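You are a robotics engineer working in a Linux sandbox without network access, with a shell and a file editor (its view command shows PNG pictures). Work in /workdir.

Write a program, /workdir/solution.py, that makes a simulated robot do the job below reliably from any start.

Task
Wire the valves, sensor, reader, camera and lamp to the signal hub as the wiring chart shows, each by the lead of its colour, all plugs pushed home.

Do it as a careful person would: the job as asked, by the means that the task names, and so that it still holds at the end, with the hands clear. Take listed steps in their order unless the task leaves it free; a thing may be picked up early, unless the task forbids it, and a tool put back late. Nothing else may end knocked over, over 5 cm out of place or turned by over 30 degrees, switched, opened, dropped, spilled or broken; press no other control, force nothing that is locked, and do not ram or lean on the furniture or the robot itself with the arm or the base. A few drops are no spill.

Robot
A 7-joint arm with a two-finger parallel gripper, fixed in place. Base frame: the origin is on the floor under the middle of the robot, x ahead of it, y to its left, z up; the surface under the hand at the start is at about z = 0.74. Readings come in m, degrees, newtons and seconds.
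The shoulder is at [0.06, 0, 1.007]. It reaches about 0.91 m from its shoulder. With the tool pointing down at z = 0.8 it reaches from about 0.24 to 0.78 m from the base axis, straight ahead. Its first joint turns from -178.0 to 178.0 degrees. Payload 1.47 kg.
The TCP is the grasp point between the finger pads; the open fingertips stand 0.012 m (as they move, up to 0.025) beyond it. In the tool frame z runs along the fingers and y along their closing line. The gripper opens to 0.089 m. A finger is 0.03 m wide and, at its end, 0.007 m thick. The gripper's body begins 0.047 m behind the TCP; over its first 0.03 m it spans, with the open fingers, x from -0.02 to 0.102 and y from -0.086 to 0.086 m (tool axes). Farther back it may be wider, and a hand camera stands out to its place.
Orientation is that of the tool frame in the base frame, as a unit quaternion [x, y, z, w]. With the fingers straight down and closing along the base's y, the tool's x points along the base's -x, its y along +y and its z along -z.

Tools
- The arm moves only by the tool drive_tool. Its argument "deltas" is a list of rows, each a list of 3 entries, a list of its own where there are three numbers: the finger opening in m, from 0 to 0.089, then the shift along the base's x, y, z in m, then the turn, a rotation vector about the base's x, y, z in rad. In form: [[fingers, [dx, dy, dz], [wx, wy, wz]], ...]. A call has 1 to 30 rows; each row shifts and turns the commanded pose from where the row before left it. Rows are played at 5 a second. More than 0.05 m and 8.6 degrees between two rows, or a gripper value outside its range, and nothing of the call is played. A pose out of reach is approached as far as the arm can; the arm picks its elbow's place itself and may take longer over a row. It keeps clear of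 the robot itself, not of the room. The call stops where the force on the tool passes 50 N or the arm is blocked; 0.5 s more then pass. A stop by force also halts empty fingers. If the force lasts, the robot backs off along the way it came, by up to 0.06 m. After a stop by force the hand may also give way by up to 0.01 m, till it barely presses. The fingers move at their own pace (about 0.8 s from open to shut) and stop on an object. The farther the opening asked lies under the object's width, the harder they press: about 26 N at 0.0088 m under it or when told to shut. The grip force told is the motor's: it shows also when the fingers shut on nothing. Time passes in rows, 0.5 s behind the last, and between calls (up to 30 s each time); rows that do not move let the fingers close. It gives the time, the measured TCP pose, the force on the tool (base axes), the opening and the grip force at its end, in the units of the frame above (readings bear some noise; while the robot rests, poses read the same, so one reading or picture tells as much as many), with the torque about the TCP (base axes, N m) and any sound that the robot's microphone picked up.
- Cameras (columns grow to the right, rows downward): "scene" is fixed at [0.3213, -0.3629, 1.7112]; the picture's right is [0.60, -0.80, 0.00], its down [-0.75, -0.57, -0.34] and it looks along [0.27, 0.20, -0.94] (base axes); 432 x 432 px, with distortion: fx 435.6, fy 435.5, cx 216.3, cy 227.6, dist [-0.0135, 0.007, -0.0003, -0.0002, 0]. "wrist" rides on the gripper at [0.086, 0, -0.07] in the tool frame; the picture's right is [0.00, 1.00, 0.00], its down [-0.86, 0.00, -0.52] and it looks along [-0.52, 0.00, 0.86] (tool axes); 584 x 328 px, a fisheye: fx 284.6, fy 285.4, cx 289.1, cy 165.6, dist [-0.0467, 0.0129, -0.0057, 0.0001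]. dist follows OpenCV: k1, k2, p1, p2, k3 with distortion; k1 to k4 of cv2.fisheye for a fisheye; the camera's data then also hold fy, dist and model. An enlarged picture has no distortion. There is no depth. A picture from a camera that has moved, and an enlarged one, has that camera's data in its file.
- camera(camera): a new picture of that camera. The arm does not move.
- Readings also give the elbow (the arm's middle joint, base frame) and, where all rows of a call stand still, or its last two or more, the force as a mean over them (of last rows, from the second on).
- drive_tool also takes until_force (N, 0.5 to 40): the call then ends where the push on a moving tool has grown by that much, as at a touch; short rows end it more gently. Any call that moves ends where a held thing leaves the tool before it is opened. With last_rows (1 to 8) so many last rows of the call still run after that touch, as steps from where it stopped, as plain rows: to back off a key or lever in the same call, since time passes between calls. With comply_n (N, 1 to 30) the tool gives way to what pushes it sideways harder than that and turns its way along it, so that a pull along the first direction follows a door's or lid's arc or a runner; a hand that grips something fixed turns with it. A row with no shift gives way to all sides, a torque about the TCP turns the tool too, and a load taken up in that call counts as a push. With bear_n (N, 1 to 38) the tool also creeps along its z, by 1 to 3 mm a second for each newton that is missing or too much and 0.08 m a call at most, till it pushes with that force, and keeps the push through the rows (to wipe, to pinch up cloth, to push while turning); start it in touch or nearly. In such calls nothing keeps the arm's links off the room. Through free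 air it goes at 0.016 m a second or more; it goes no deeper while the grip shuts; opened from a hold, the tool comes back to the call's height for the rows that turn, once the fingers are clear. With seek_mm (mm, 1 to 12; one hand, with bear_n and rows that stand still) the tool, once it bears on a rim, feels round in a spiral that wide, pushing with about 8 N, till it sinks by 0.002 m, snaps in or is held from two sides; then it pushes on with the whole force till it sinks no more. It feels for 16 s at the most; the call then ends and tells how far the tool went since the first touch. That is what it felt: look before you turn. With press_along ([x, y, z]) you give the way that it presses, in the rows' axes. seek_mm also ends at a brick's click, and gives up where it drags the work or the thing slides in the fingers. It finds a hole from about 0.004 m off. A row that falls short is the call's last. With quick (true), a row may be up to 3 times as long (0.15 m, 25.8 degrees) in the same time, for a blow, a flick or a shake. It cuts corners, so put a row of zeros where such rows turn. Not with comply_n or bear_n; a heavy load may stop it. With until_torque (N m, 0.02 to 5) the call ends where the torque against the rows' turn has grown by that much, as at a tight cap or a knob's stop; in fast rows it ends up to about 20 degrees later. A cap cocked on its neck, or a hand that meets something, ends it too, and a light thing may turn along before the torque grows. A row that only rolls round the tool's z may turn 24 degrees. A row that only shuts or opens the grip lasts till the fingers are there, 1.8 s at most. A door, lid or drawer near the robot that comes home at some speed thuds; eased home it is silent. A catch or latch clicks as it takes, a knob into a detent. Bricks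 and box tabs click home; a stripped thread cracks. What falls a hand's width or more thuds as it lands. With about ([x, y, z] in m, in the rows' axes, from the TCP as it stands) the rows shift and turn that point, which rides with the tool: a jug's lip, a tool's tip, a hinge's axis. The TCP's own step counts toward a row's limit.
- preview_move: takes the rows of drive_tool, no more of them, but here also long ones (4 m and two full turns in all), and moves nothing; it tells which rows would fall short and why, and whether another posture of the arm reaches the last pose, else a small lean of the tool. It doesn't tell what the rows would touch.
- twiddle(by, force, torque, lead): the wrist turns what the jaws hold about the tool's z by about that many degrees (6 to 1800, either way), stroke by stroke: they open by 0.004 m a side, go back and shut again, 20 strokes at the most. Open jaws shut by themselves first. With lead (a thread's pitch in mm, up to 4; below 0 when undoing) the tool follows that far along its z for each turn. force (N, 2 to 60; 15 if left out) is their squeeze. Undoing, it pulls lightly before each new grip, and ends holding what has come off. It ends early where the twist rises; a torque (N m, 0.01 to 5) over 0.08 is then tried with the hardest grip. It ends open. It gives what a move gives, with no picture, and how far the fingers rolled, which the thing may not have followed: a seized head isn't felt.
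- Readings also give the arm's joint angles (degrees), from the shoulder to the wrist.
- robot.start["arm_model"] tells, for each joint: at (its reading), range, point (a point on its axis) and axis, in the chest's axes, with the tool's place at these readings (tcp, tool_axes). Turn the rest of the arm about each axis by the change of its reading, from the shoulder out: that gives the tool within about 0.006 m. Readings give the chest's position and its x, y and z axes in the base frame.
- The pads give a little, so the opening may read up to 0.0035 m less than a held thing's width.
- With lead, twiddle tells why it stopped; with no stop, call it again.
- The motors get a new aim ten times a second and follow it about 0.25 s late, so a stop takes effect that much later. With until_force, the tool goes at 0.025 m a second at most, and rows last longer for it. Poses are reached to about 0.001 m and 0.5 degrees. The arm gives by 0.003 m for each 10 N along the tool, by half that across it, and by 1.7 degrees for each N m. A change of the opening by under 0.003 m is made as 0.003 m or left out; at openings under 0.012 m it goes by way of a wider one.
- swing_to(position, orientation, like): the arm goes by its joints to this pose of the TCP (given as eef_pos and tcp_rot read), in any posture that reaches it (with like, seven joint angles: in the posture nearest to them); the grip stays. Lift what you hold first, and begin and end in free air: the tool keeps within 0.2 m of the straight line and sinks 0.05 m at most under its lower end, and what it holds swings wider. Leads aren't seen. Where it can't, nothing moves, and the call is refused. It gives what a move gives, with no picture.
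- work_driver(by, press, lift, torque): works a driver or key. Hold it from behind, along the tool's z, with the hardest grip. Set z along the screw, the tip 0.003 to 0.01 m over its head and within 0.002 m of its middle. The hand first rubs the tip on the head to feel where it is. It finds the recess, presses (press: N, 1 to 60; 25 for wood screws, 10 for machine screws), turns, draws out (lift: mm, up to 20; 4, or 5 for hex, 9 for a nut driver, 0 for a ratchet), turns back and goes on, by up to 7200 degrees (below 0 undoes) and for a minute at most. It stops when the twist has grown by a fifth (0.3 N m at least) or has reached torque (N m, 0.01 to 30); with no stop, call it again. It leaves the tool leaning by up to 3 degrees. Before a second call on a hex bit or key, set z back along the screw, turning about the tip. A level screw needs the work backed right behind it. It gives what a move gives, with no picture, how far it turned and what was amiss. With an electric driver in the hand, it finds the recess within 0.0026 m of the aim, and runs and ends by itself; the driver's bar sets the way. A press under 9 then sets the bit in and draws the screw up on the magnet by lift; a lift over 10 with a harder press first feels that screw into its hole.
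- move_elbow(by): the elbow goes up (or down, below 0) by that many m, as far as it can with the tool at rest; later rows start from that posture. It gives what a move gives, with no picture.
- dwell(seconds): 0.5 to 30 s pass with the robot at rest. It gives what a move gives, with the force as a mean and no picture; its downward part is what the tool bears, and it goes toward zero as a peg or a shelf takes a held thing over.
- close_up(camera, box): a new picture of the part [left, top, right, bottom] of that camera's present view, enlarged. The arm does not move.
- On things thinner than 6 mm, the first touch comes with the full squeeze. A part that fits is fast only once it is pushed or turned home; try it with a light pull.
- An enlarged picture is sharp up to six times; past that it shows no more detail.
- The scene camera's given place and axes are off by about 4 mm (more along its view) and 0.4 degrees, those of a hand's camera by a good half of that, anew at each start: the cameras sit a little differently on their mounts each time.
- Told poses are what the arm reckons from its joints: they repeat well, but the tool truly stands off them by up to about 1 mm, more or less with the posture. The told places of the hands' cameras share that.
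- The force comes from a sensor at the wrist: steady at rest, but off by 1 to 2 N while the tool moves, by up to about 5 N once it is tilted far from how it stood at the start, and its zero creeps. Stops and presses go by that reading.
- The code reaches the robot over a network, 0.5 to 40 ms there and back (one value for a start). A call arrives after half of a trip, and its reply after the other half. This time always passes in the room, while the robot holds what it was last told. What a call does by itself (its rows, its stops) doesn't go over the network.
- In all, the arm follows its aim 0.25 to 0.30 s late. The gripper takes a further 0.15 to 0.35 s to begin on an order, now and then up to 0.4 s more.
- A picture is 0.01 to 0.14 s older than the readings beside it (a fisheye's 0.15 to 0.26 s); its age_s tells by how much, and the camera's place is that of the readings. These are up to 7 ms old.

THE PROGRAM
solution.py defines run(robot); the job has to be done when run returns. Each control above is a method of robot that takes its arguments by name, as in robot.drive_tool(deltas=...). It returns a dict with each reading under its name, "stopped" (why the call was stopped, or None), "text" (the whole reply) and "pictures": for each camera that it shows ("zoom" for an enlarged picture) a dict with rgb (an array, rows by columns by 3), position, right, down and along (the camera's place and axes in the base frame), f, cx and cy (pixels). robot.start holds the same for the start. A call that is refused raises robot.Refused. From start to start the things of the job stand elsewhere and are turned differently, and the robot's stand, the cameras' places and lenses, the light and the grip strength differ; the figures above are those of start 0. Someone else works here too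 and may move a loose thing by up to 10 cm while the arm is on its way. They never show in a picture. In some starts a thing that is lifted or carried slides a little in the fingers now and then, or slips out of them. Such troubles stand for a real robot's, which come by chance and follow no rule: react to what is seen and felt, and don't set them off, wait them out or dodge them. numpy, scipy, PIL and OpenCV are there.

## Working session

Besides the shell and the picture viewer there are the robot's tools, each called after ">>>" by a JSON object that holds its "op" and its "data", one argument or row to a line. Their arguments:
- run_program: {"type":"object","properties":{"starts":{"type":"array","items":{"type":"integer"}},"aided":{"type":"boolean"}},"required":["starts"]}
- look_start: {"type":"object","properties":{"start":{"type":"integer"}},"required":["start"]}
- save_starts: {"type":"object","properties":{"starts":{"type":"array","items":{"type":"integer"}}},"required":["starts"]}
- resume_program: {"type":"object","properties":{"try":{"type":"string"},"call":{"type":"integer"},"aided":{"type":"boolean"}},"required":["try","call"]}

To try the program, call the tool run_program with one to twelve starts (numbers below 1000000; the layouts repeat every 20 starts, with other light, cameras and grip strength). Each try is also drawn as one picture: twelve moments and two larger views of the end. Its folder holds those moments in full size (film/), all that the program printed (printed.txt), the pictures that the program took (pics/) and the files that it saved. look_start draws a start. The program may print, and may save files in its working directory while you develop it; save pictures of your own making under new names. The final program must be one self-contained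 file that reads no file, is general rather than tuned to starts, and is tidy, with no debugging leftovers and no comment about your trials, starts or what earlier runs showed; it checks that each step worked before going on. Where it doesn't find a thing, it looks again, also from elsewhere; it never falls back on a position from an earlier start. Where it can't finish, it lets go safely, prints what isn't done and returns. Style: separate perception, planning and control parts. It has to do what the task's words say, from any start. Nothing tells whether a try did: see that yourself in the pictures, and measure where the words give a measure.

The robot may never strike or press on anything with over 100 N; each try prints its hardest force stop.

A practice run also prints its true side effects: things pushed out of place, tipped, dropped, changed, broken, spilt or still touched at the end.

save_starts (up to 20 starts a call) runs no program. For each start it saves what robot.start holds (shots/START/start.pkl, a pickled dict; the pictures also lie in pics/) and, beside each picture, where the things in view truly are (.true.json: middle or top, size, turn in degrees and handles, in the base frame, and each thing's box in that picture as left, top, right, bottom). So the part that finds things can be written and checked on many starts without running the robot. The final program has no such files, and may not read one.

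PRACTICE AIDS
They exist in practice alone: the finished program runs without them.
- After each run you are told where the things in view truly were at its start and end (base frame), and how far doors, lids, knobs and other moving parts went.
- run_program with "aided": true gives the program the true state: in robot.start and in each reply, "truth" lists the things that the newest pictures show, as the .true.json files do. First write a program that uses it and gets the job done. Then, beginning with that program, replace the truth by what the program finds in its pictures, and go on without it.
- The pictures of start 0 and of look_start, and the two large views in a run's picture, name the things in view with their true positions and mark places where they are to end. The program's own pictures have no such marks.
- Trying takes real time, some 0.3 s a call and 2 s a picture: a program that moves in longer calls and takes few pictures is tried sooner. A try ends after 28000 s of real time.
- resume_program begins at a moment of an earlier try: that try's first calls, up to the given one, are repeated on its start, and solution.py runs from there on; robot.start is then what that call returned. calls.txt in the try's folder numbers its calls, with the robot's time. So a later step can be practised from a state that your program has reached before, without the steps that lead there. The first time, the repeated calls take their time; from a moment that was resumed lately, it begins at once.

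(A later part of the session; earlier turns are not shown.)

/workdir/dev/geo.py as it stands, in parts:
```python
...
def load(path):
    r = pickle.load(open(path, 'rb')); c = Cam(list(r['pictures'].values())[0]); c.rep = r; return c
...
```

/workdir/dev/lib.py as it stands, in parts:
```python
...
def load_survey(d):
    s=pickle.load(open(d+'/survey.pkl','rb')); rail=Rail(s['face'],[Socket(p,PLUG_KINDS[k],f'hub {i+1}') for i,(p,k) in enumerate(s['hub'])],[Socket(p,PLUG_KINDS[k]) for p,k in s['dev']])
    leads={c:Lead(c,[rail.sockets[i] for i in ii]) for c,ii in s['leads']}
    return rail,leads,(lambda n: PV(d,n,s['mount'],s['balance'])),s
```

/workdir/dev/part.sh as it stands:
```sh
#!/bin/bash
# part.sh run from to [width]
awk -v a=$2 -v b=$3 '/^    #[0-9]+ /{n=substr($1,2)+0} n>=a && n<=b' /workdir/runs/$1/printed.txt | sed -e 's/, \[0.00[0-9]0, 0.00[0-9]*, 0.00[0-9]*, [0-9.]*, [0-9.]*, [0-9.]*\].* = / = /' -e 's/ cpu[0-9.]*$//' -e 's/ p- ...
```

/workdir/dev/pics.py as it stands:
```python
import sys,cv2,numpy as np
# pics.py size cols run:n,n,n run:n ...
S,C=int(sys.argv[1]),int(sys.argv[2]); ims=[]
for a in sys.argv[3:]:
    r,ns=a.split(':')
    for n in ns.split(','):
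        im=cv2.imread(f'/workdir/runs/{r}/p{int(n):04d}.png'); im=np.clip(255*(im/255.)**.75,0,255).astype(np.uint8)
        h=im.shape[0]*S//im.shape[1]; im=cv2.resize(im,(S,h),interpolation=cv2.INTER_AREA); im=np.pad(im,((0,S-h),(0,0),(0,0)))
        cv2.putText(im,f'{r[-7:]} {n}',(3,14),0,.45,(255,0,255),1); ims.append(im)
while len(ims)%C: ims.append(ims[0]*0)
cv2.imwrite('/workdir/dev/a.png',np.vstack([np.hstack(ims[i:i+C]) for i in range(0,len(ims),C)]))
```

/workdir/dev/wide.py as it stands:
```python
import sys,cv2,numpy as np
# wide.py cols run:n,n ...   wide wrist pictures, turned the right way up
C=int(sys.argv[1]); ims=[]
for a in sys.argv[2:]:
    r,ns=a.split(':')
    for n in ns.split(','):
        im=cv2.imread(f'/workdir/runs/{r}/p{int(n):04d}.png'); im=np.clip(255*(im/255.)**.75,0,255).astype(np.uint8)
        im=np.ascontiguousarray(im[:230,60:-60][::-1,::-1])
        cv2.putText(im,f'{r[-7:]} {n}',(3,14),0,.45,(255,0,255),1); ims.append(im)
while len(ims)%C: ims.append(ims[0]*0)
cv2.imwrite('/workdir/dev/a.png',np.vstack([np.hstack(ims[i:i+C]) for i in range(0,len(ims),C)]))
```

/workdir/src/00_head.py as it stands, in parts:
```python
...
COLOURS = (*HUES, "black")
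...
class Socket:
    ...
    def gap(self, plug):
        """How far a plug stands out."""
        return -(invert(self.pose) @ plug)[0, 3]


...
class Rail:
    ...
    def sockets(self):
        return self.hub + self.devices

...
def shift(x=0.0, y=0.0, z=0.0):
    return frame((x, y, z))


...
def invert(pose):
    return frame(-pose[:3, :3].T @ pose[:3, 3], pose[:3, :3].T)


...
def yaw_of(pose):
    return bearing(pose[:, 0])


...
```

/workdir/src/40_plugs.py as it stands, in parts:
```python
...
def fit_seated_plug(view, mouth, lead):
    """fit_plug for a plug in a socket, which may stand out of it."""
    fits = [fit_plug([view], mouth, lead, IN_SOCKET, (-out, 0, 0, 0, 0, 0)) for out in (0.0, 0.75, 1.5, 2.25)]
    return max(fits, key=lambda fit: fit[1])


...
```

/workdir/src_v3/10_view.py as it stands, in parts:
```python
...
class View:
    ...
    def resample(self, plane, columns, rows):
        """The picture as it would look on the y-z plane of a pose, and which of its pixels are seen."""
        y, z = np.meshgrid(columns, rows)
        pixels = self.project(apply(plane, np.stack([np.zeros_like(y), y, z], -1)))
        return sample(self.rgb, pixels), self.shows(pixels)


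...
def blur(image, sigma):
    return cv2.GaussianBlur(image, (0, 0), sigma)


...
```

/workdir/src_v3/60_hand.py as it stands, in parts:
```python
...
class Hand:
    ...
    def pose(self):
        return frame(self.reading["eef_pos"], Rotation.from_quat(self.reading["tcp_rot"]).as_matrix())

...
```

```bash
cd /workdir/dev && ./part.sh 017_start30 412 417 170 | grep -v find_plugs; grep -n "fit_seated_plug" ../runs/017_start30/printed.txt | sed -n '2p;12,16p' | cut -c1-200; grep -B3 -A12 "^> reseat" ../runs/017_start30/printed.txt | cut -c1-170
```

```text
#412 3 (674.2,-153.9,801.7 y-0.2 p-13.7 r0.0) F[-4.66 -2.24 -1.67] o15.2 
#413 3 (674.2,-153.9,801.6 y-0.2 p-13.8 r0.0) F[-3.84 -2.04 -0.97] o15.2 
  push_home = [True, -0.0012]
  insert = True
> __exit__ [None, None, None] [3573s]
#414 3 (673.7,-155.1,801.9 y-0.4 p-13.8 r0.0) F[-0.45 -1.15 -0.12] o22.7 
#415 5 (659.5,-154.1,864.6 y-0.4 p-14.0 r0.0) F[-0.5 -3.6 -2.1] o23.1 
> confirm [green, H5, True] [3586s]
> plug_at [green, H5] [3586s]
#416 4 (706.8,-151.6,921.5 y0.5 p-1.9 r0.2) F[-0.32 -0.64 -1.13] o22.7 
#417 close_up 0 {'box': [234, 43, 336, 145]} 3.0s TRUE (693,-400,780 y-1 t90) (693,-155,780 y0 t90)
  fit_seated_plug[pic417, (709.1,-153.9,779.7 y0.1), green] = [(709.6,-154.0,779.8 y0.1 p1.1 r0.1), 0.8117]
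  plug_at = (709.6,-154.0,779.8 y0.1 p1.1 r0.1)
  STATE 417 [('red', [(0, 0.0), (1, -0.0009)]), ('blue', [(1, -0.0005), (1, -0.0004)]), ('yellow', [(1, -0.0005), (1, -0.0004)]), ('black', [(1, -0.0009), (1, -0.001)]), 
> advance [3] [3595s]
  PLAN redD(628,133,45) c0.00 
> look_down [[0.628 0.133 0.747]] [3595s]
199:  fit_seated_plug[pic97, (709.2,-193.8,779.7 y0.1 p0.0 r0.0), purple] = [(709.6,-193.9,780.2 y0.1 p3.0 r-0.2), 0.9666] cpu0.3
936:  fit_seated_plug[pic444, (708.4,202.9,779.7 y0.1 p0.0 r0.0), red] = [(708.9,202.6,779.8 y0.7 p1.0 r0.1), 0.8653] cpu0.2
943:  fit_seated_plug[pic446, (709.6,-399.4,779.7 y0.1 p0.0 r0.0), green] = [(710.5,-399.7,779.5 y-0.7 p-0.3 r-0.5), 0.9795] cpu0.2
950:  fit_seated_plug[pic448, (709.5,-331.5,779.7 y0.1 p0.0 r0.0), purple] = [(706.5,-331.7,780.1 y-2.6 p1.7 r0.0), 0.9605] cpu0.2
983:  fit_seated_plug[pic466, (709.5,-331.5,779.7 y0.1 p0.0 r0.0), purple] = [(709.6,-332.0,780.2 y0.1 p0.3 r0.1), 0.9728] cpu0.2
990:  fit_seated_plug[pic468, (709.4,-263.7,779.7 y0.1 p0.0 r0.0), black] = [(710.0,-264.1,779.3 y-0.7 p-1.9 r-0.0), 1.0000] cpu0.2
    #448 close_up 0 {'box': [239, 44, 341, 146]} 2.6s TRUE 
  fit_seated_plug[pic448, (709.5,-331.5,779.7 y0.1 p0.0 r0.0), purple] = [(706.5,-331.7,780.1 y-2.6 p1.7 r0.0), 0.9605] cpu0.2
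  plug_at = (706.5,-331.7,780.1 y-2.6 p1.7 r0.0) cpu0.3
> reseat [purple, D, (706.5,-331.7,780.1 y-2.6 p1.7 r0.0)] [3742s]
> take [(706.5,-331.7,780.1 y-2.6 p1.7 r0.0), Grip((678.4,-330.4,802.2 y-2.6 p-17.0 r0.0) o27.0 t19.0 c0.00)] [3742s]
    #449 drive_tool 4 {} 2.7s t=1176.8 (662.1,-329.5,854.8 y-2.5 p-16.7 r0.2) F[-0.1  0.4 -0.6] o26.8 j[ 13  69 -77  80  82  74 116] 
    #450 drive_tool 7 {'until_force': 4.0} 2.9s t=1179.5 (672.1,-329.8,823.5 y-2.8 p-17.0 r-0.0) F[ 0.7  0.5 -0.1] o26.8 j[ 13  72 -75  79  85  72 117] 
    #451 drive_tool 8 {'until_force': 3.0} 3.0s t=1182.5 (678.5,-331.2,801.7 y-2.8 p-17.0 r-0.0) F[ 0.2  0.1 -0.5] o26.8 j[ 11  74 -73  77  86  70 117] 
    #452 drive_tool 3 {} 3.8s t=1184.8 (678.7,-330.4,801.5 y-2.7 p-17.0 r0.1) F[ 0.05  1.37 -0.19] o18.9 j[ 11  74 -73  77  86  70 117] 
> withdraw [] [3754s]
    #453 drive_tool 1 {'until_force': 25.0} 4.6s t=1186.9 (660.7,-330.1,801.9 y-2.7 p-17.2 r-0.1) F[ 0.6  0.9 -0.3] o18.9 j[ 14  72 -73  83  86  69 114] heard: pop
> insert [D] [3759s]
> aim [D] [3759s]
    #454 drive_tool 2 {'until_force': 6.0} 5.7s t=1189.0 (647.1,-331.8,791.2 y0.1 p-18.8 r-0.1) F[ 0.4  0.6 -0.3] o18.9 j[ 15  72 -73  87  89  68 107] 
    #455 drive_tool 1 {} 3.1s t=1190.6 (647.0,-332.1,791.3 y0.0 p-18.8 r0.0) F[ 0.3   0.58 -0.34] o18.9 j[ 14  72 -73  87  89  68 107] 
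    #456 close_up 0 {'box': [209, 167, 367, 325]} 3.5s TRUE 
```

```bash
cd /workdir/dev && grep -n "fit_seated_plug" ../runs/017_start30/printed.txt | head -3 | cut -c1-160; python pics.py 400 4 017_start30:71,448,466,406; python - <<'E'
import re,glob,collections
# audit gap minus the gap at confirm, per socket
out=[]
for d in sorted(glob.glob('/workdir/runs/01[0-7]_start*')):
    first={};ctx=None
    for l in open(d+'/printed.txt'):
        if l.startswith('> confirm'): ctx='c'
        elif l.startswith('> check'): ctx='a'
        m=re.match(r'  fit_seated_plug\[pic(\d+), \(([\d.]+),(-?[\d.]+),.*, (\w+)\] = \[\(([\d.]+),.*, ([\d.]+)\]',l)
        if m and float(m[6])>.55:
            g=float(m[2])-float(m[5]); key=m[3]
            if ctx=='c': first[key]=g
            elif key in first: out.append((round(g-first[key],1),round(g,1),m[4],d[-11:],m[1],m[6]))
out.sort(); print(len(out)); print(collections.Counter(o[0] for o in out)); print(out[-12:]); print(out[:5])
E
```

```text
143:  fit_seated_plug[pic71, (709.5,-331.5,779.7 y0.1 p0.0 r0.0), purple] = [(709.8,-332.1,780.2 y0.2 p0.4 r0.0), 0.9013] cpu0.3
199:  fit_seated_plug[pic97, (709.2,-193.8,779.7 y0.1 p0.0 r0.0), purple] = [(709.6,-193.9,780.2 y0.1 p3.0 r-0.2), 0.9666] cpu0.3
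255:  fit_seated_plug[pic124, (709.4,-263.7,779.7 y0.1 p0.0 r0.0), black] = [(710.4,-263.8,779.2 y-0.1 p-2.0 r-0.0), 1.0000] cpu0.3
226
Counter({0.1: 27, 0.0: 24, 0.2: 24, 0.5: 22, -0.1: 19, 0.3: 19, 0.4: 17, 0.8: 8, -0.2: 7, 0.6: 7, 0.7: 7, -0.4: 5, -0.3: 5, -0.7: 4, -0.6: 4, -0.8: 3, -0.5: 3, 0.9: 3, -1.4: 2, -1.3: 2, 1.3: 2, 1.6: 2, 1.8: 2, -1.1: 1, -1.0: 1, -0.9: 1, 1.1: 1, 1.5: 1, 1.7: 1, 3.3: 1, 3.5: 1})
[(0.9, 0.4, 'purple', '/013_start0', '521', '0.9554'), (1.1, 0.1, 'purple', '/013_start8', '466', '0.9708'), (1.3, 0.3, 'purple', '/013_start8', '509', '0.9631'), (1.3, 0.7, 'purple', '/013_start1', '434', '0.9693'), (1.5, 0.6, 'red', '/013_start0', '485', '0.8479'), (1.6, 1.1, 'purple', '013_start18', '521', '0.9529'), (1.6, 1.2, 'green', '/013_start8', '472', '0.8635'), (1.7, 1.1, 'black', '013_start18', '762', '0.9537'), (1.8, 1.1, 'red', '/013_start0', '537', '0.8026'), (1.8, 1.4, 'purple', '013_start18', '734', '0.9383'), (3.3, 3.0, 'purple', '017_start30', '448', '0.9605'), (3.5, 2.7, 'purple', '013_start18', '496', '0.8457')]
[(-1.4, -2.4, 'green', '/013_start5', '445', '0.9714'), (-1.4, -2.2, 'yellow', '/013_start8', '501', '0.6530'), (-1.3, -2.8, 'green', '/013_start0', '515', '0.9650'), (-1.3, -1.8, 'red', '/013_start8', '521', '0.7484'), (-1.1, -1.9, 'green', '013_start18', '494', '0.9364')][ WARN:0@0.258] global loadsave.cpp:275 findDecoder imread_('/workdir/runs/017_start30/p0406.png'): can't open/read file: check file path/integrity
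Traceback (most recent call last):
  File "/workdir/dev/pics.py", line 7, in <module>
    im=cv2.imread(f'/workdir/runs/{r}/p{int(n):04d}.png'); im=np.clip(255*(im/255.)**.75,0,255).astype(np.uint8)
                                                                           ~~^~~~~
TypeError: unsupported operand type(s) for /: 'NoneType' and 'float'
```

View /workdir/dev/a.png

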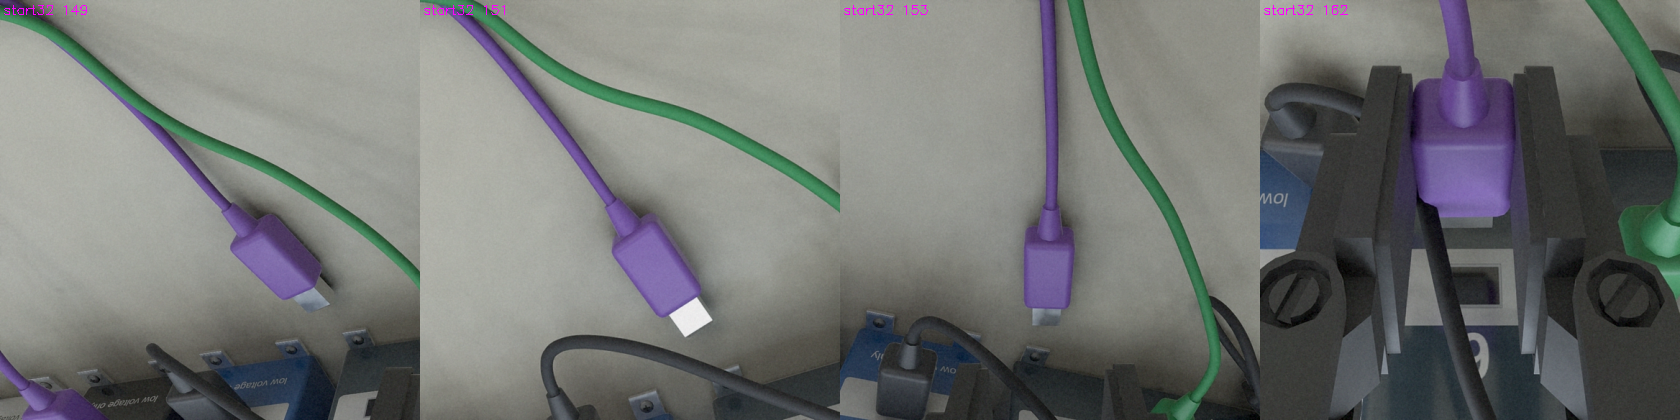

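```bash
cd /workdir/dev && python pics.py 400 3 017_start30:71,448,466 013_start18:496,521,734; grep -n "fit_seated_plug.*purple" ../runs/013_start18/printed.txt | cut -c1-170
```

```text
194:  fit_seated_plug[pic99, (711.3,-244.1,779.3 y0.1 p0.0 r0.0), purple] = [(711.8,-244.6,779.9 y0.1 p2.4 r-0.1), 0.8732] cpu0.2
896:  fit_seated_plug[pic419, (711.6,-382.1,779.3 y0.1 p0.0 r0.0), purple] = [(712.4,-381.9,779.8 y0.0 p-0.3 r0.2), 0.9198] cpu0.2
1082:  fit_seated_plug[pic496, (711.6,-382.1,779.3 y0.1 p0.0 r0.0), purple] = [(708.9,-382.8,779.8 y-2.8 p-0.1 r0.4), 0.8457] cpu0.3
1116:  fit_seated_plug[pic515, (711.6,-382.1,779.3 y0.1 p0.0 r0.0), purple] = [(712.0,-381.9,779.8 y-0.1 p-0.7 r0.1), 0.9877] cpu0.3
1132:  fit_seated_plug[pic521, (711.3,-244.1,779.3 y0.1 p0.0 r0.0), purple] = [(710.2,-244.1,779.8 y-2.2 p2.2 r-0.1), 0.9529] cpu0.2
1166:  fit_seated_plug[pic540, (711.3,-244.1,779.3 y0.1 p0.0 r0.0), purple] = [(710.7,-243.1,779.4 y0.3 p1.8 r0.0), 0.9556] cpu0.2
1651:  fit_seated_plug[pic734, (711.6,-382.1,779.3 y0.1 p0.0 r0.0), purple] = [(710.2,-383.4,779.9 y0.8 p-1.1 r0.0), 0.9383] cpu0.3
1684:  fit_seated_plug[pic752, (711.6,-382.1,779.3 y0.1 p0.0 r0.0), purple] = [(711.5,-382.1,779.8 y0.2 p-0.5 r0.2), 0.9632] cpu0.3
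1698:  fit_seated_plug[pic756, (711.3,-244.1,779.3 y0.1 p0.0 r0.0), purple] = [(711.1,-244.1,779.3 y0.1 p-0.0 r-0.0), 0.0162] cpu0.3
1701:  fit_seated_plug[pic758, (711.3,-244.1,779.3 y0.1 p0.0 r0.0), purple] = [(709.8,-244.1,779.2 y0.1 p-0.1 r-0.0), 0.0211] cpu0.3
```

View /workdir/dev/a.png

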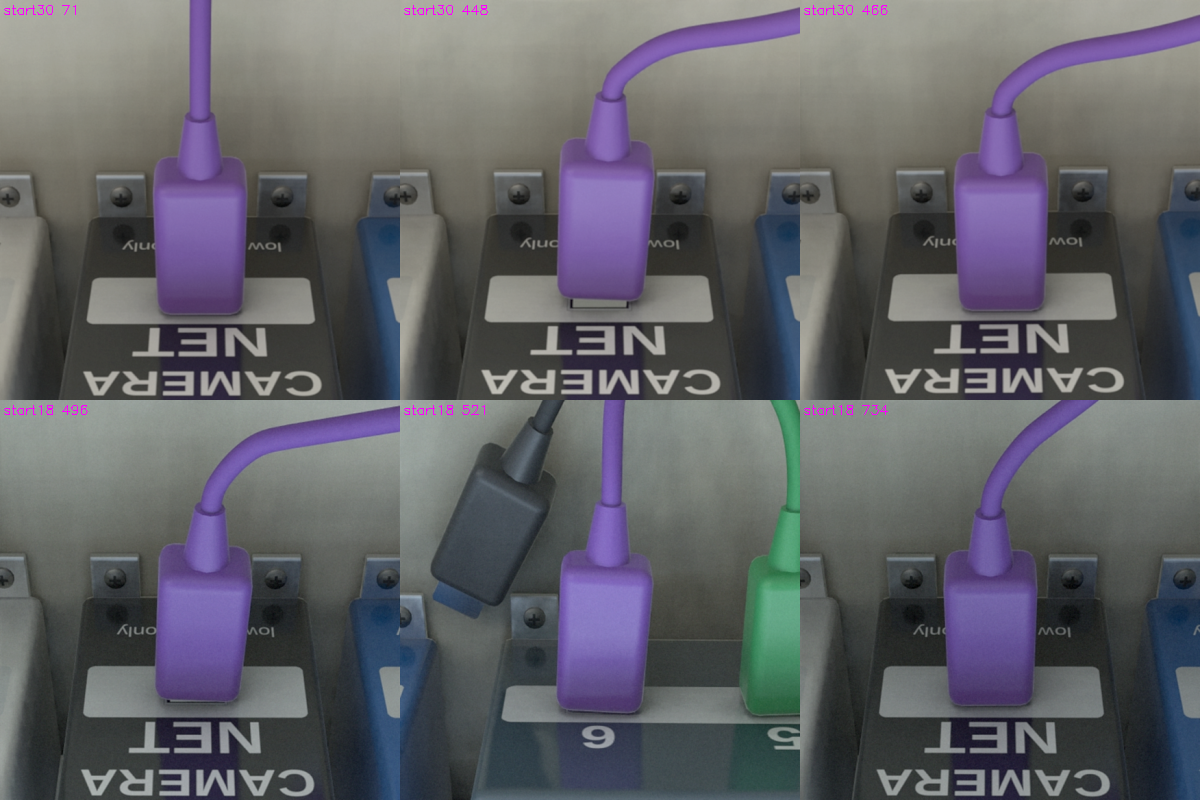

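```bash
cd /workdir && cat src/20_rail.py; cat dev/lib.py; python - <<'E'
import pickle,glob
t=pickle.load(open(sorted(glob.glob('/workdir/runs/017_start30/t04*.pkl'))[-3],'rb'))
for x in t[:30]: print({k:v for k,v in x.items() if k!='box'})
E
```

```text
# ======================================================================================
# Perception: the sockets and the camera's mount
# ======================================================================================

def spot_contrast(grey, reach_across, reach_up):
    """How much darker each pixel is than the darkest place on a ring around it (a logarithm)."""
    grey = np.log(grey + 8.0)
    ring = [np.roll(grey, (round(j * reach_up), round(i * reach_across)), (0, 1))
            for i, j in itertools.product((-1, -0.5, 0, 0.5, 1), repeat=2) if max(abs(i), abs(j)) == 1]
    return np.min(ring, axis=0) - grey


def find_hub(view):
    """The rough frame of the hub: an even row of dark spots at the height of the sockets."""
    step = 0.001
    across, ahead = np.arange(0.45, -0.45, -step), np.arange(0.6, 0.12, -step)
    heading = np.degrees(np.arctan2(view.pose[1, 2], view.pose[0, 2]))
    plane = level([*view.pose[:2, 3], TABLE_GUESS + SOCKET_HEIGHT], heading)
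    rgb, seen = view.resample(plane @ turn("y", 90), across, ahead)
    contrast = spot_contrast(blur(rgb.mean(-1), 1.0), 11, 10) * seen
    contrast = np.clip(cv2.dilate(contrast, np.ones((3, 5), np.uint8)), -0.6, 0.6)
    best_score, best = 0.22, None
    for yaw in np.arange(-15, 15.1, 1.0):
        offsets = apply(turn("z", yaw), np.outer(HUB_PLACES / step, [0, 1, 0]))
        spots = np.array([np.roll(contrast, (round(x), round(y)), (0, 1)) for x, y, _ in offsets])
        score = (spots.mean(0) + spots.min(0)) / 2
        if score.max() > best_score:
            row, column = ndimage.center_of_mass(largest_blob(score > 0.9 * score.max()))
            best_score, best = score.max(), plane @ level((ahead[0] - row * step, across[0] - column * step, 0), yaw)
    return best


def largest_blob(mask):
    labels, _ = ndimage.label(mask)
    return labels == 1 + np.argmax(np.bincount(labels.ravel())[1:])


def measure_mouth(view, guess, slack=0.004):
    """The pose and size of the dark mouth of a socket, in the plane of the guess, or None."""
    step = 0.00015
    across, up = np.arange(0.009 + slack, -0.009 - slack, -step), np.arange(0.0065 + slack, -0.0065 - slack, -step)
    rgb, seen = view.resample(guess, across, up)
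    if not seen.all() or view.detail(guess, 0.005, 0.005) < 1000:
        return None
    grey = blur(rgb.mean(-1), 1.0)
    pale = np.percentile(grey[np.abs(up) < 0.007][:, np.abs(across) < 0.009], 85)
    for share in (0.60, 0.68, 0.50):
        labels, _ = ndimage.label(grey < share * pale)
        rim = set(np.concatenate([labels[0], labels[-1], labels[:, 0], labels[:, -1]]))
        for index in np.argsort(-np.bincount(labels.ravel()))[:6]:
            if index == 0 or index in rim:
                continue
            blob = ndimage.binary_fill_holes(labels == index)
            rows, columns = np.nonzero(blob)
            size = np.array([np.ptp(columns) + 1, np.ptp(rows) + 1]) * step
            place = np.array([across[0] - columns.mean() * step, up[0] - rows.mean() * step])
            solid = blob.sum() * step ** 2 / size.prod() > 0.68
            if solid and (np.abs(place) < slack).all() and misfit(size, kind_of(size)) < 0.002:
                return guess @ shift(0.0, *place), size
    return None


def misfit(size, kind):
    return float(np.linalg.norm(np.subtract(size, kind.mouth)))


def kind_of(size):
    return min(PLUG_KINDS, key=lambda kind: misfit(size, kind))


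def scan_face(view, face, span=0.22):
    """The mouths that a view shows along the line of sockets, as (pose, size)."""
    step = 0.0005
    middle = (invert(face) @ view.pose)[1, 3]
    across, up = np.arange(middle + span, middle - span, -step), np.arange(0.012, -0.012, -step)
    rgb, seen = view.resample(face, across, up)
    contrast = spot_contrast(blur(rgb.mean(-1), 1.2), 20, 13) * seen
    score = contrast[np.abs(up) < 0.003].max(0)
    labels, count = ndimage.label(score > 0.25)
    places = ndimage.mean(across, labels, range(1, count + 1))
    mouths = [measure_mouth(view, face @ shift(y=place), 0.005) for place in places]
    return [mouth for mouth in mouths if mouth is not None]


def adjust_bundle(views, sightings, face, places):
    """The camera's mount error, the face's frame and the sockets' places along it that explain
    the sightings (view number, socket number, pixel) best. Each view's told pose may be a little off."""
    count = len(places)

    def unpack(values):
        ahead, up, yaw = values[6:9]
        moved = face @ nudge([ahead, 0, up, 0, 0, yaw])
        return values[:6], moved, values[9:9 + count], values[9 + count:].reshape(-1, 6)

    def residuals(values):
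        mount, moved, along, slips = unpack(values)
        points = apply(moved, np.outer(along, [0, 1, 0]))
        pixels = [view.project(points, view.told @ nudge(mount + slip)) for view, slip in zip(views, slips)]
        misses = [(pixels[i][j] - pixel) / 0.2 for i, j, pixel in sightings]
        return np.concatenate([*misses, (slips / np.repeat([0.0003, 0.0006], 3)).ravel(),
                               mount / np.repeat([0.004, 0.008], 3), (along - places) / 0.05])

    start = np.concatenate([np.zeros(9), places, np.zeros(6 * len(views))])
    result = least_squares(residuals, start, x_scale=0.001, loss="soft_l1", f_scale=2.0, max_nfev=40)
    return unpack(result.x)[:3]


def calibrate(views, face, places):
    """Measure the mouths near their places in all views, and correct the views, the face and the places.
    Gives the mount error, the face, the places and the kinds of the sockets."""
    for slack in (0.008, 0.003):
        sightings, sizes = [], [[] for _ in places]
        for (i, view), (j, place) in itertools.product(enumerate(views), enumerate(places)):
            mouth = measure_mouth(view, face @ shift(y=place), slack)
            if mouth is not None:
                sightings.append((i, j, view.project(mouth[0][:3, 3])))
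                sizes[j].append((view.detail(mouth[0], 0.005, 0.005), tuple(mouth[1])))
        if len({i for i, _, _ in sightings}) < 4:
            raise Trouble("too few pictures show the sockets")
        mount, face, places = adjust_bundle(views, sightings, face, np.array(places))
        for view in views:
            view.pose = view.told @ nudge(mount)
    kinds = [kind_of(max(seen)[1]) if seen else None for seen in sizes]
    return mount, face, places, kinds


def white_balance(view, face):
    """Gains that make the pale band around the hub's sockets neutral."""
    rgb, _ = view.resample(face, np.arange(-2, 3) * HUB_PITCH, np.linspace(-0.005, 0.005, 9))
    band = np.median(rgb.reshape(-1, 3), axis=0)
    return band.mean() / band


import sys,time,pickle,glob,json
exec(''.join(open(f).read() for f in sorted(glob.glob('/workdir/src/[0-8]*.py'))))
np.set_printoptions(precision=3, suppress=True, linewidth=180)
from geo import sheet
def P(p): return list(pickle.load(open(p,'rb'))['pictures'].values())[0]
def show(p):
    e=Rotation.from_matrix(p[:3,:3]).as_euler('ZYX',degrees=True); return f'({p[0,3]*1e3:.1f},{p[1,3]*1e3:.1f},{p[2,3]*1e3:.1f} y{e[0]:.1f} p{e[1]:.1f} r{e[2]:.1f})'
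OFF=[.1,.06,.02,-.02,-.06,-.1]; DEV=[.297,.253,.178,-.17,-.238,-.306]
def mkrail(y,x=.709,yaw=0):
    f=level((x,y,.78),yaw); return Rail(f,[Socket(f@shift(y=o),PLUG_KINDS[0]) for o in OFF],[Socket(f@shift(y=o),PLUG_KINDS[0]) for o in DEV])
W=dict(red=.015,yellow=.015,green=.015,blue=.015,purple=.019,black=.019)
def draw(view,poses,im=None):
    im=np.clip(view.rgb,0,255).astype(np.uint8) if im is None else im
    for pose,w in poses:
        pts,_=outline(view,pose,w)
        for u in view.project(apply(pose,pts)): cv2.circle(im,(int(u[0]*16),int(u[1]*16)),12,(255,0,255),-1,cv2.LINE_AA,4)
    return im
def PV(d,n,m=np.zeros(6),b=np.ones(3)):
    p=pickle.load(open(f'{d}/p{n:04d}.pkl','rb')); p['rgb']=cv2.imread(f'{d}/p{n:04d}.png')[...,::-1]; return View(p,m,b)
def load_survey(d):
    s=pickle.load(open(d+'/survey.pkl','rb')); rail=Rail(s['face'],[Socket(p,PLUG_KINDS[k],f'hub {i+1}') for i,(p,k) in enumerate(s['hub'])],[Socket(p,PLUG_KINDS[k]) for p,k in s['dev']])
    leads={c:Lead(c,[rail.sockets[i] for i in ii]) for c,ii in s['leads']}
    return rail,leads,(lambda n: PV(d,n,s['mount'],s['balance'])),s
{'name': 'red lead', 'centre': [0.596, 0.082, 0.764], 'corners': [[0.554, 0.117, 0.753], [0.552, 0.047, 0.752], [0.669, -0.034, 0.78], [0.669, 0.202, 0.78]], 'top_z': 0.78}
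{'name': 'red plug', 'centre': [0.693, 0.202, 0.78], 'size': [0.015, 0.015, 0.052], 'yaw': -89.0, 'tilt': 90, 'foot_top_z': [0.772, 0.788]}
{'name': 'red plug', 'centre': [0.693, -0.034, 0.78], 'size': [0.015, 0.015, 0.052], 'yaw': -91.0, 'tilt': 90, 'foot_top_z': [0.772, 0.788]}
{'name': 'blue lead', 'centre': [0.584, 0.083, 0.761], 'corners': [[0.526, 0.108, 0.743], [0.524, 0.058, 0.748], [0.669, 0.005, 0.78], [0.669, 0.158, 0.78]], 'top_z': 0.78}
{'name': 'blue plug', 'centre': [0.693, 0.158, 0.78], 'size': [0.015, 0.015, 0.052], 'yaw': -90.0, 'tilt': 90, 'foot_top_z': [0.772, 0.788]}
{'name': 'blue plug', 'centre': [0.693, 0.005, 0.78], 'size': [0.015, 0.015, 0.052], 'yaw': -90.0, 'tilt': 90, 'foot_top_z': [0.772, 0.788]}
{'name': 'yellow lead', 'centre': [0.585, 0.004, 0.76], 'corners': [[0.526, 0.031, 0.743], [0.522, -0.019, 0.745], [0.669, -0.075, 0.78], [0.669, 0.083, 0.78]], 'top_z': 0.78}
{'name': 'yellow plug', 'centre': [0.695, 0.083, 0.78], 'size': [0.015, 0.015, 0.057], 'yaw': -90.0, 'tilt': 90, 'foot_top_z': [0.772, 0.788]}
{'name': 'yellow plug', 'centre': [0.696, -0.075, 0.78], 'size': [0.015, 0.015, 0.057], 'yaw': -90.0, 'tilt': 90, 'foot_top_z': [0.772, 0.788]}
{'name': 'black lead', 'centre': [0.588, -0.178, 0.762], 'corners': [[0.522, -0.153, 0.744], [0.525, -0.198, 0.746], [0.669, -0.264, 0.78], [0.669, -0.114, 0.78]], 'top_z': 0.781}
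{'name': 'black plug', 'centre': [0.693, -0.115, 0.78], 'size': [0.019, 0.015, 0.052], 'yaw': -91.0, 'tilt': 90, 'foot_top_z': [0.772, 0.788]}
{'name': 'black plug', 'centre': [0.693, -0.265, 0.78], 'size': [0.019, 0.015, 0.052], 'yaw': -91.0, 'tilt': 90, 'foot_top_z': [0.772, 0.788]}
{'name': 'green lead', 'centre': [0.619, -0.278, 0.771], 'corners': [[0.646, -0.16, 0.778], [0.643, -0.392, 0.776], [0.669, -0.4, 0.78], [0.669, -0.155, 0.78]], 'top_z': 0.781}
{'name': 'green plug', 'centre': [0.693, -0.4, 0.78], 'size': [0.015, 0.015, 0.052], 'yaw': -91.0, 'tilt': 90, 'foot_top_z': [0.772, 0.788]}
{'name': 'green plug', 'centre': [0.693, -0.155, 0.78], 'size': [0.015, 0.015, 0.052], 'yaw': -90.0, 'tilt': 90, 'foot_top_z': [0.772, 0.788]}
{'name': 'purple lead', 'centre': [0.602, -0.236, 0.79], 'corners': [[0.538, -0.194, 0.802], [0.661, -0.33, 0.781], [0.669, -0.333, 0.78], [0.669, -0.195, 0.78]], 'top_z': 0.822}
```

```bash
cd /workdir/dev && cat > t30.py <<'E'
from lib import *
import re
items=[]
for d in sorted(glob.glob('/workdir/runs/01[37]_start*')):
    rail,leads,V,s=load_survey(d); ctx=None
    for l in open(d+'/printed.txt'):
        if l.startswith('> confirm'): ctx='c'
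        elif l.startswith('> check'): ctx='a'
        m=re.match(r'  fit_seated_plug\[pic(\d+), \(([\d.]+),(-?[\d.]+),.*, (\w+)\] = \[\(([\d.]+),.*, ([\d.]+)\]',l)
        if m and float(m[6])>.55:
            lead=leads[m[4]]; k=min(range(2),key=lambda k:abs(lead.sockets[k].pose[1,3]*1e3-float(m[3])))
            items.append((d,int(m[1]),m[4],k,ctx,float(m[2])-float(m[5])))
pickle.dump(items,open('seated.pkl','wb')); print(len(items))
rng=np.random.default_rng(0); ims=[]
for i in rng.choice(len(items),20,replace=False):
    d,n,c,k,ctx,g=items[i]; rail,leads,V,s=load_survey(d)
    rgb,seen=V(n).resample(leads[c].sockets[k].pose,np.arange(.03,-.03,-.0002),np.arange(.018,-.018,-.0002))
    ims.append(np.clip(rgb,0,255).astype(np.uint8)[...,::-1])
cv2.imwrite('a.png',np.vstack([np.hstack(ims[i:i+5]) for i in range(0,20,5)]))
E
python t30.py
```

```text
490
```

View /workdir/dev/a.png

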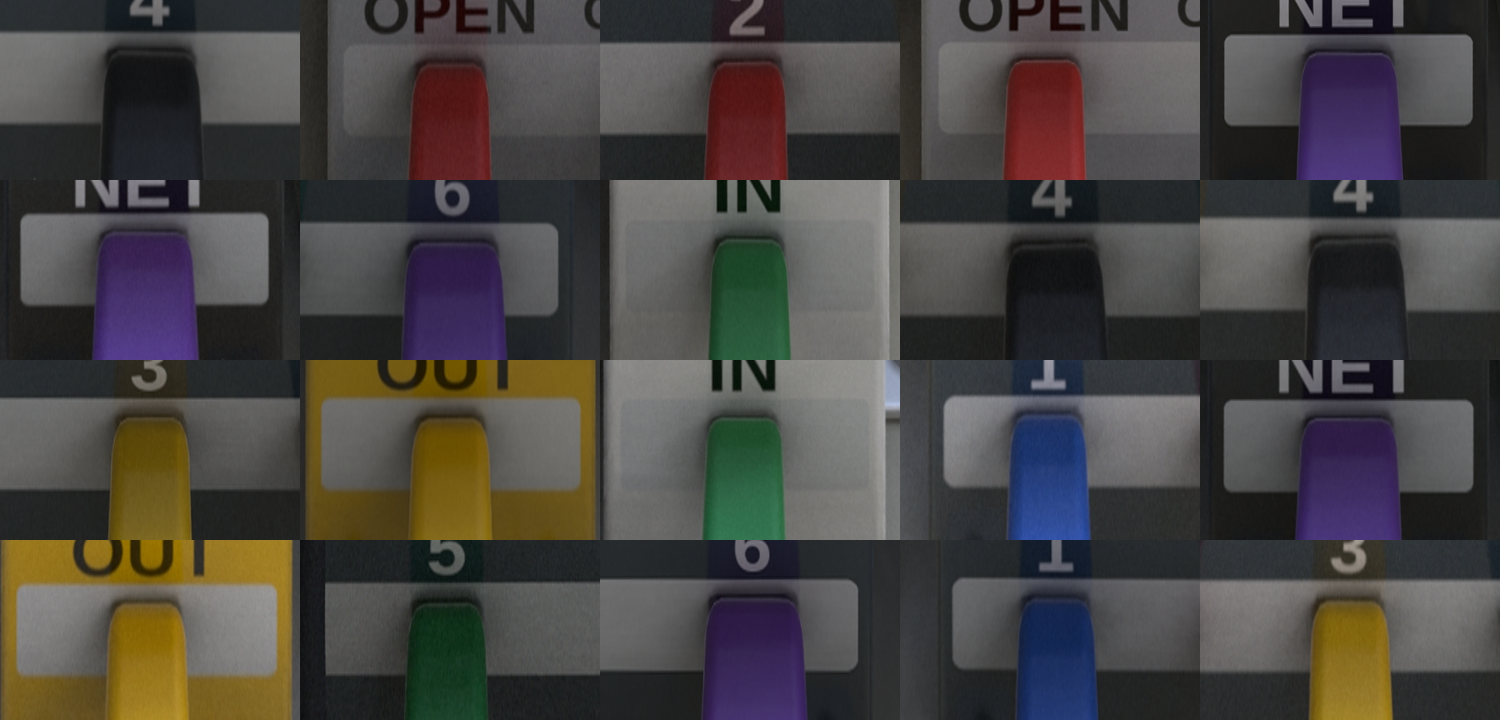

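```bash
cd /workdir/dev && cat > t31.py <<'E'
from lib import *
from multiprocessing import Pool
import os
BAND_HEIGHT=0.0183
def band(view, mouth):
    step = 0.00015
    up = np.arange(-0.014, 0.0141, step)
    rgb, _ = view.resample(mouth, np.outer((-1, 1), np.linspace(0.012, 0.023, 23)).ravel(), up)
    slope = np.median(np.gradient(blur(np.sqrt(rgb), 1.5), axis=0), axis=1)
    apart = round(BAND_HEIGHT / step)
    score = -(slope[:-apart] * slope[apart:]).sum(1)
    i=score.argmax()
    return up[i] + BAND_HEIGHT / 2, score[i]
def f(it):
    d,n,c,k,ctx,g=it; rail,leads,V,s=load_survey(d); v=V(n); lead=leads[c]; sock=lead.sockets[k]
    z,sc=band(v,sock.pose); m=sock.pose@shift(z=z)
    p,share=fit_seated_plug(v,m,lead); tr=None
    if os.path.exists(f'{d}/t{n:04d}.pkl'):
        for t in pickle.load(open(f'{d}/t{n:04d}.pkl','rb')):
            if t['name']==c+' lead':
                tr=min(t['corners'][2:],key=lambda q:abs(q[1]-sock.pose[1,3]))[0]
    return (d[-11:],n,c,sock.name,ctx,round(g,1),round(z*1e3,1),round(float(sc),4),round(sock.gap(p)*1e3,2),round(share,2),tr,round(yaw_of(invert(m)@p),1))
if __name__=='__main__':
    R=Pool(2).map(f,pickle.load(open('seated.pkl','rb'))); pickle.dump(R,open('seated_r.pkl','wb'))
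    for c in COLOURS:
        for hub in (0,1):
            r=[x for x in R if x[2]==c and x[3].startswith('hub')==hub]
            print(c,hub,len(r),'old',np.percentile([x[5] for x in r],[0,10,50,90,100]),'new',np.percentile([x[8] for x in r],[0,10,50,90,100]),'minscore',min(x[7] for x in r))
    for x in sorted(R,key=lambda x:-x[8])[:25]: print(x)
    for x in sorted(R,key=lambda x:x[8])[:6]: print(x)
E
time python t31.py
```

```text
red 0 40 old [-2.6  -1.23 -0.6   0.01  1.1 ] new [-0.68  -0.334 -0.175  0.005  0.24 ] minscore 0.001
red 1 42 old [-1.8  -0.89 -0.5   0.1   0.6 ] new [-0.67  -0.401 -0.06   0.129  0.51 ] minscore 0.5924
yellow 0 43 old [-2.2 -1.  -0.3  0.   0.4] new [-0.82  -0.408  0.02   0.202  0.35 ] minscore 0.2405
yellow 1 41 old [-0.9 -0.7 -0.1  0.2  0.9] new [-0.32 -0.15  0.22  0.4   0.63] minscore 0.5705
green 0 39 old [-2.8  -1.82 -0.9  -0.16  0.5 ] new [-0.61  -0.552 -0.45  -0.14   0.28 ] minscore 0.0079
green 1 43 old [-1.6  -0.8  -0.4   0.08  1.2 ] new [-0.56  -0.25  -0.11   0.158  0.47 ] minscore 0.4856
blue 0 37 old [-2.5 -1.1 -0.5  0.2  0.4] new [-0.87  -0.388 -0.2    0.04   0.21 ] minscore 0.0181
blue 1 41 old [-1.6 -0.9 -0.4  0.   0.3] new [-0.17 -0.12  0.01  0.16  0.23] minscore 0.4695
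purple 0 44 old [-1.   -0.77 -0.15  0.7   3.  ] new [-0.05   0.06   0.165  0.367  3.53 ] minscore 1.0924
purple 1 41 old [-0.8 -0.5 -0.1  0.4  1.1] new [-0.18 -0.03  0.12  0.49  1.02] minscore 0.6062
black 0 39 old [-1.3 -1.1 -0.5  0.1  0.5] new [-1.2   -0.892 -0.33   0.162  0.57 ] minscore 0.4633
black 1 40 old [-1.2  -1.   -0.65 -0.09  1.1 ] new [-1.13  -0.943 -0.395  0.003  0.47 ] minscore 0.5899
('017_start30', 448, 'purple', 'a socket', 'a', 3.0, np.float64(1.0), 2.0478, np.float64(3.53), 0.99, 0.666, -2.6)
('013_start18', 496, 'purple', 'a socket', 'a', 2.7, np.float64(-0.6), 2.4924, np.float64(2.13), 0.71, 0.667, -2.9)
('013_start18', 521, 'purple', 'hub 6', 'a', 1.1, np.float64(-0.3), 1.1234, np.float64(1.02), 0.93, 0.558, -2.3)
('/013_start0', 521, 'purple', 'hub 6', 'a', 0.4, np.float64(1.0), 0.8685, np.float64(0.64), 0.96, 0.669, -2.0)
('013_start18', 783, 'yellow', 'hub 3', 'a', 0.9, np.float64(-0.8), 0.8932, np.float64(0.63), 0.88, 0.669, 0.2)
('/013_start0', 477, 'purple', 'hub 6', 'a', 0.3, np.float64(1.3), 0.7512, np.float64(0.61), 0.94, 0.669, -1.9)
('013_start18', 546, 'yellow', 'hub 3', 'a', 0.8, np.float64(-0.6), 0.8505, np.float64(0.58), 0.88, 0.669, 0.2)
('013_start18', 734, 'purple', 'a socket', 'a', 1.4, np.float64(-0.9), 2.2397, np.float64(0.58), 0.92, 0.669, 0.5)
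('/013_start2', 522, 'black', 'a socket', 'a', 0.5, np.float64(0.4), 0.8263, np.float64(0.57), 0.99, 0.669, -0.7)
('/013_start2', 520, 'purple', 'a socket', 'a', 0.7, np.float64(-0.3), 1.6844, np.float64(0.54), 0.73, 0.669, -0.7)
('/013_start2', 163, 'yellow', 'hub 3', 'c', 0.1, np.float64(1.3), 1.0012, np.float64(0.53), 0.86, 0.669, 0.6)
('/013_start9', 410, 'purple', 'hub 6', 'a', 0.4, np.float64(0.6), 1.0603, np.float64(0.53), 0.97, 0.669, 0.2)
('/013_start0', 485, 'red', 'hub 2', 'a', 0.6, np.float64(-0.2), 0.7544, np.float64(0.51), 0.83, 0.669, -0.5)
('/013_start0', 565, 'purple', 'hub 6', 'a', 0.1, np.float64(1.5), 0.7415, np.float64(0.49), 0.94, 0.669, -1.9)
('013_start18', 762, 'black', 'hub 4', 'a', 1.1, np.float64(-2.7), 0.76, np.float64(0.47), 0.96, 0.669, 0.7)
('/013_start8', 472, 'green', 'hub 5', 'a', 1.2, np.float64(-2.6), 0.4856, np.float64(0.47), 0.85, 0.669, 0.1)
('013_start18', 172, 'yellow', 'hub 3', 'c', 0.3, np.float64(0.4), 1.0789, np.float64(0.43), 0.96, 0.669, 0.1)
('/013_start6', 431, 'yellow', 'hub 3', 'a', 0.0, np.float64(1.5), 0.843, np.float64(0.4), 0.88, 0.669, 0.3)
('/013_start2', 530, 'yellow', 'hub 3', 'a', -0.5, np.float64(2.8), 0.9302, np.float64(0.39), 0.88, 0.669, 0.3)
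('/013_start0', 571, 'yellow', 'hub 3', 'a', 0.3, np.float64(0.4), 0.8402, np.float64(0.37), 0.9, 0.669, 0.4)
('013_start13', 437, 'purple', 'hub 6', 'a', 0.6, np.float64(-0.8), 1.0458, np.float64(0.37), 0.92, 0.669, 0.1)
('/013_start3', 460, 'purple', 'a socket', 'a', 0.1, np.float64(0.6), 2.3797, np.float64(0.37), 0.98, 0.669, -0.6)
('/013_start5', 457, 'yellow', 'hub 3', 'a', 0.1, np.float64(0.9), 1.415, np.float64(0.37), 0.88, 0.669, 0.3)
('/013_start6', 114, 'yellow', 'hub 3', 'c', 0.1, np.float64(0.9), 0.8335, np.float64(0.37), 0.94, 0.669, 0.6)
('/013_start5', 447, 'purple', 'a socket', 'a', -0.2, np.float64(1.0), 2.4077, np.float64(0.36), 0.99, 0.669, -0.1)
('017_start37', 89, 'black', 'a socket', 'c', -0.8, np.float64(0.7), 0.7112, np.float64(-1.2), 0.86, 0.669, 0.0)
('/013_start0', 415, 'black', 'a socket', 'c', -1.3, np.float64(1.6), 0.7981, np.float64(-1.18), 0.87, 0.669, 0.2)
('/013_start0', 372, 'black', 'hub 4', 'c', -1.0, np.float64(1.2), 0.8182, np.float64(-1.13), 0.86, 0.669, 0.2)
('017_start40', 189, 'black', 'a socket', 'c', -0.9, np.float64(1.3), 0.7115, np.float64(-1.1), 0.88, 0.669, 0.0)
('017_start30', 492, 'black', 'a socket', 'a', -0.8, np.float64(1.2), 0.7231, np.float64(-1.06), 0.88, 0.669, -0.7)
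('017_start38', 128, 'black', 'hub 4', 'c', -1.2, np.float64(2.5), 0.8626, np.float64(-1.04), 0.8, 0.669, -0.2)
real	1m9.563s
user	2m6.184s
sys	0m5.094s
```

```bash
cd /workdir/dev && ./part.sh 017_start31 194 222 230 | grep -v "^#\|find_plugs" | cut -c1-230; python wide.py 2 017_start31:196,212; grep SURVEY ../runs/017_start31/printed.txt | cut -c1-80
```

```text
  fit_seated_plug[pic194, (709.9,-233.7,779.3 y0.0), purple] = [(710.3,-233.6,779.9 y-0.2 p2.4 r-0.1), 0.9786]
  plug_at = (710.3,-233.6,779.9 y-0.2 p2.4 r-0.1)
  STATE 194 [('red', [(0, 0.0), (0, 0.0)]), ('blue', [(0, 0.0), (0, 0.0)]), ('yellow', [(0, 0.0), (0, 0.0)]), ('black', [(0, 0.0), (0, 0.0)]), ('green', [(1, -0.0002), (1, -0.0013)]), ('purple', [(1, 0.0), (1, -0.0004)])]
> advance [3] [969s]
  PLAN blaD(653,-23,24) blaH4(584,-11,-179) yelH3(633,34,6) yelD(631,85,6) redH2(678,123,6) bluH1(610,265,36) redD(673,175,6) bluD(588,306,36) c0.55 
> look_down [[ 0.653 -0.023  0.747]] [969s]
  look_down = TableMap
  PLAN blaD(652,-23,24) blaH4(615,-12,0) yelH3(633,33,6) yelD(630,85,6) redH2(678,123,6) bluH1(610,265,36) redD(674,175,6) bluD(588,306,36) c0.55 
> serve [black@(651.5,-23.1,746.8 y24.0)->D, TableMap] [976s]
> inspect [black@(651.5,-23.1,746.8 y24.0)->D] [976s]
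  fit_lying_plug[[pic200, pic198, pic202], (651.5,-23.1,746.8 y24.0), black, Rail] = [(653.2,-21.9,746.8 y25.3), 0.9804]
  inspect = black@(653.2,-21.9,746.8 y25.3)
  worst_cover[[red, blue, yellow, black, green, purple], black@(653.2,-21.9,746.8 y25.3)->D, dict] = None
  plan_grip[black@(653.2,-21.9,746.8 y25.3)] = None
  plan_tow[black@(653.2,-21.9,746.8 y25.3)] = Grip((644.3,-26.2,771.5 y25.3 p-14.0 r0.0) o31.0 t19.0 c0.12)
> tow [black@(653.2,-21.9,746.8 y25.3), Grip((644.3,-26.2,771.5 y25.3 p-14.0 r0.0) o31.0 t19.0 c0.12), TableMap] [997s]
  plan_spot[black@(653.2,-21.9,746.8 y25.3)->D, [red@(673.8,175.1,746.8 y6.0)->D, red@(677.8,123.1,746.8 y6.0)->H2, blue@(587.9,306.2,746.8 y36.0 p0.0  = (669.9,-9.9,746.8 y26.2)
> take [(653.2,-21.9,746.8 y25.3), Grip((644.3,-26.2,771.5 y25.3 p-14.0 r0.0) o31.0 t19.0 c0.12)] [1003s]
  crosses[[[<(38, 3)>, <(38,)>], [<(38, 3)>, <(38,)>], [<(38, 3)>, <(38,)>], [<(38, 3)>, <(38,)>]], (653.2,-21.9,746.8 y25.3), (669.9,-9.9,746.8 y26.2)] = False
> lay [(669.9,-9.9,746.8 y26.2), 0.0300] [1023s]
> __exit__ [None, None, None] [1033s]
  STATE 210 [('red', [(0, 0.0), (0, 0.0)]), ('blue', [(0, 0.0), (0, 0.0)]), ('yellow', [(0, 0.0), (0, 0.0)]), ('black', [(0, 0.0), (0, 0.0)]), ('green', [(1, -0.0002), (1, -0.0013)]), ('purple', [(1, 0.0), (1, -0.0004)])]
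> advance [3] [1037s]
  PLAN blaD(616,-10,0) blaH4(670,-10,26) yelH3(633,33,6) yelD(630,85,6) redH2(678,123,6) bluH1(610,265,36) redD(674,175,6) bluD(588,306,36) c0.55 
> look_down [[ 0.616 -0.01   0.747]] [1037s]
  look_down = TableMap
  PLAN blaD(671,-12,24) blaH4(633,17,24) yelH3(633,30,0) yelD(630,85,6) redH2(678,123,6) bluH1(609,265,36) redD(673,175,6) bluD(588,306,36) c0.55 
> serve [black@(670.5,-12.1,746.8 y24.0)->D, TableMap] [1046s]
> inspect [black@(670.5,-12.1,746.8 y24.0)->D] [1046s]
SURVEY (709.9,4.2,779.3 y0.0 p0.0 r0.0) [ 1.343 -1.87  -4.731 -1.247  2.961  1.9
```

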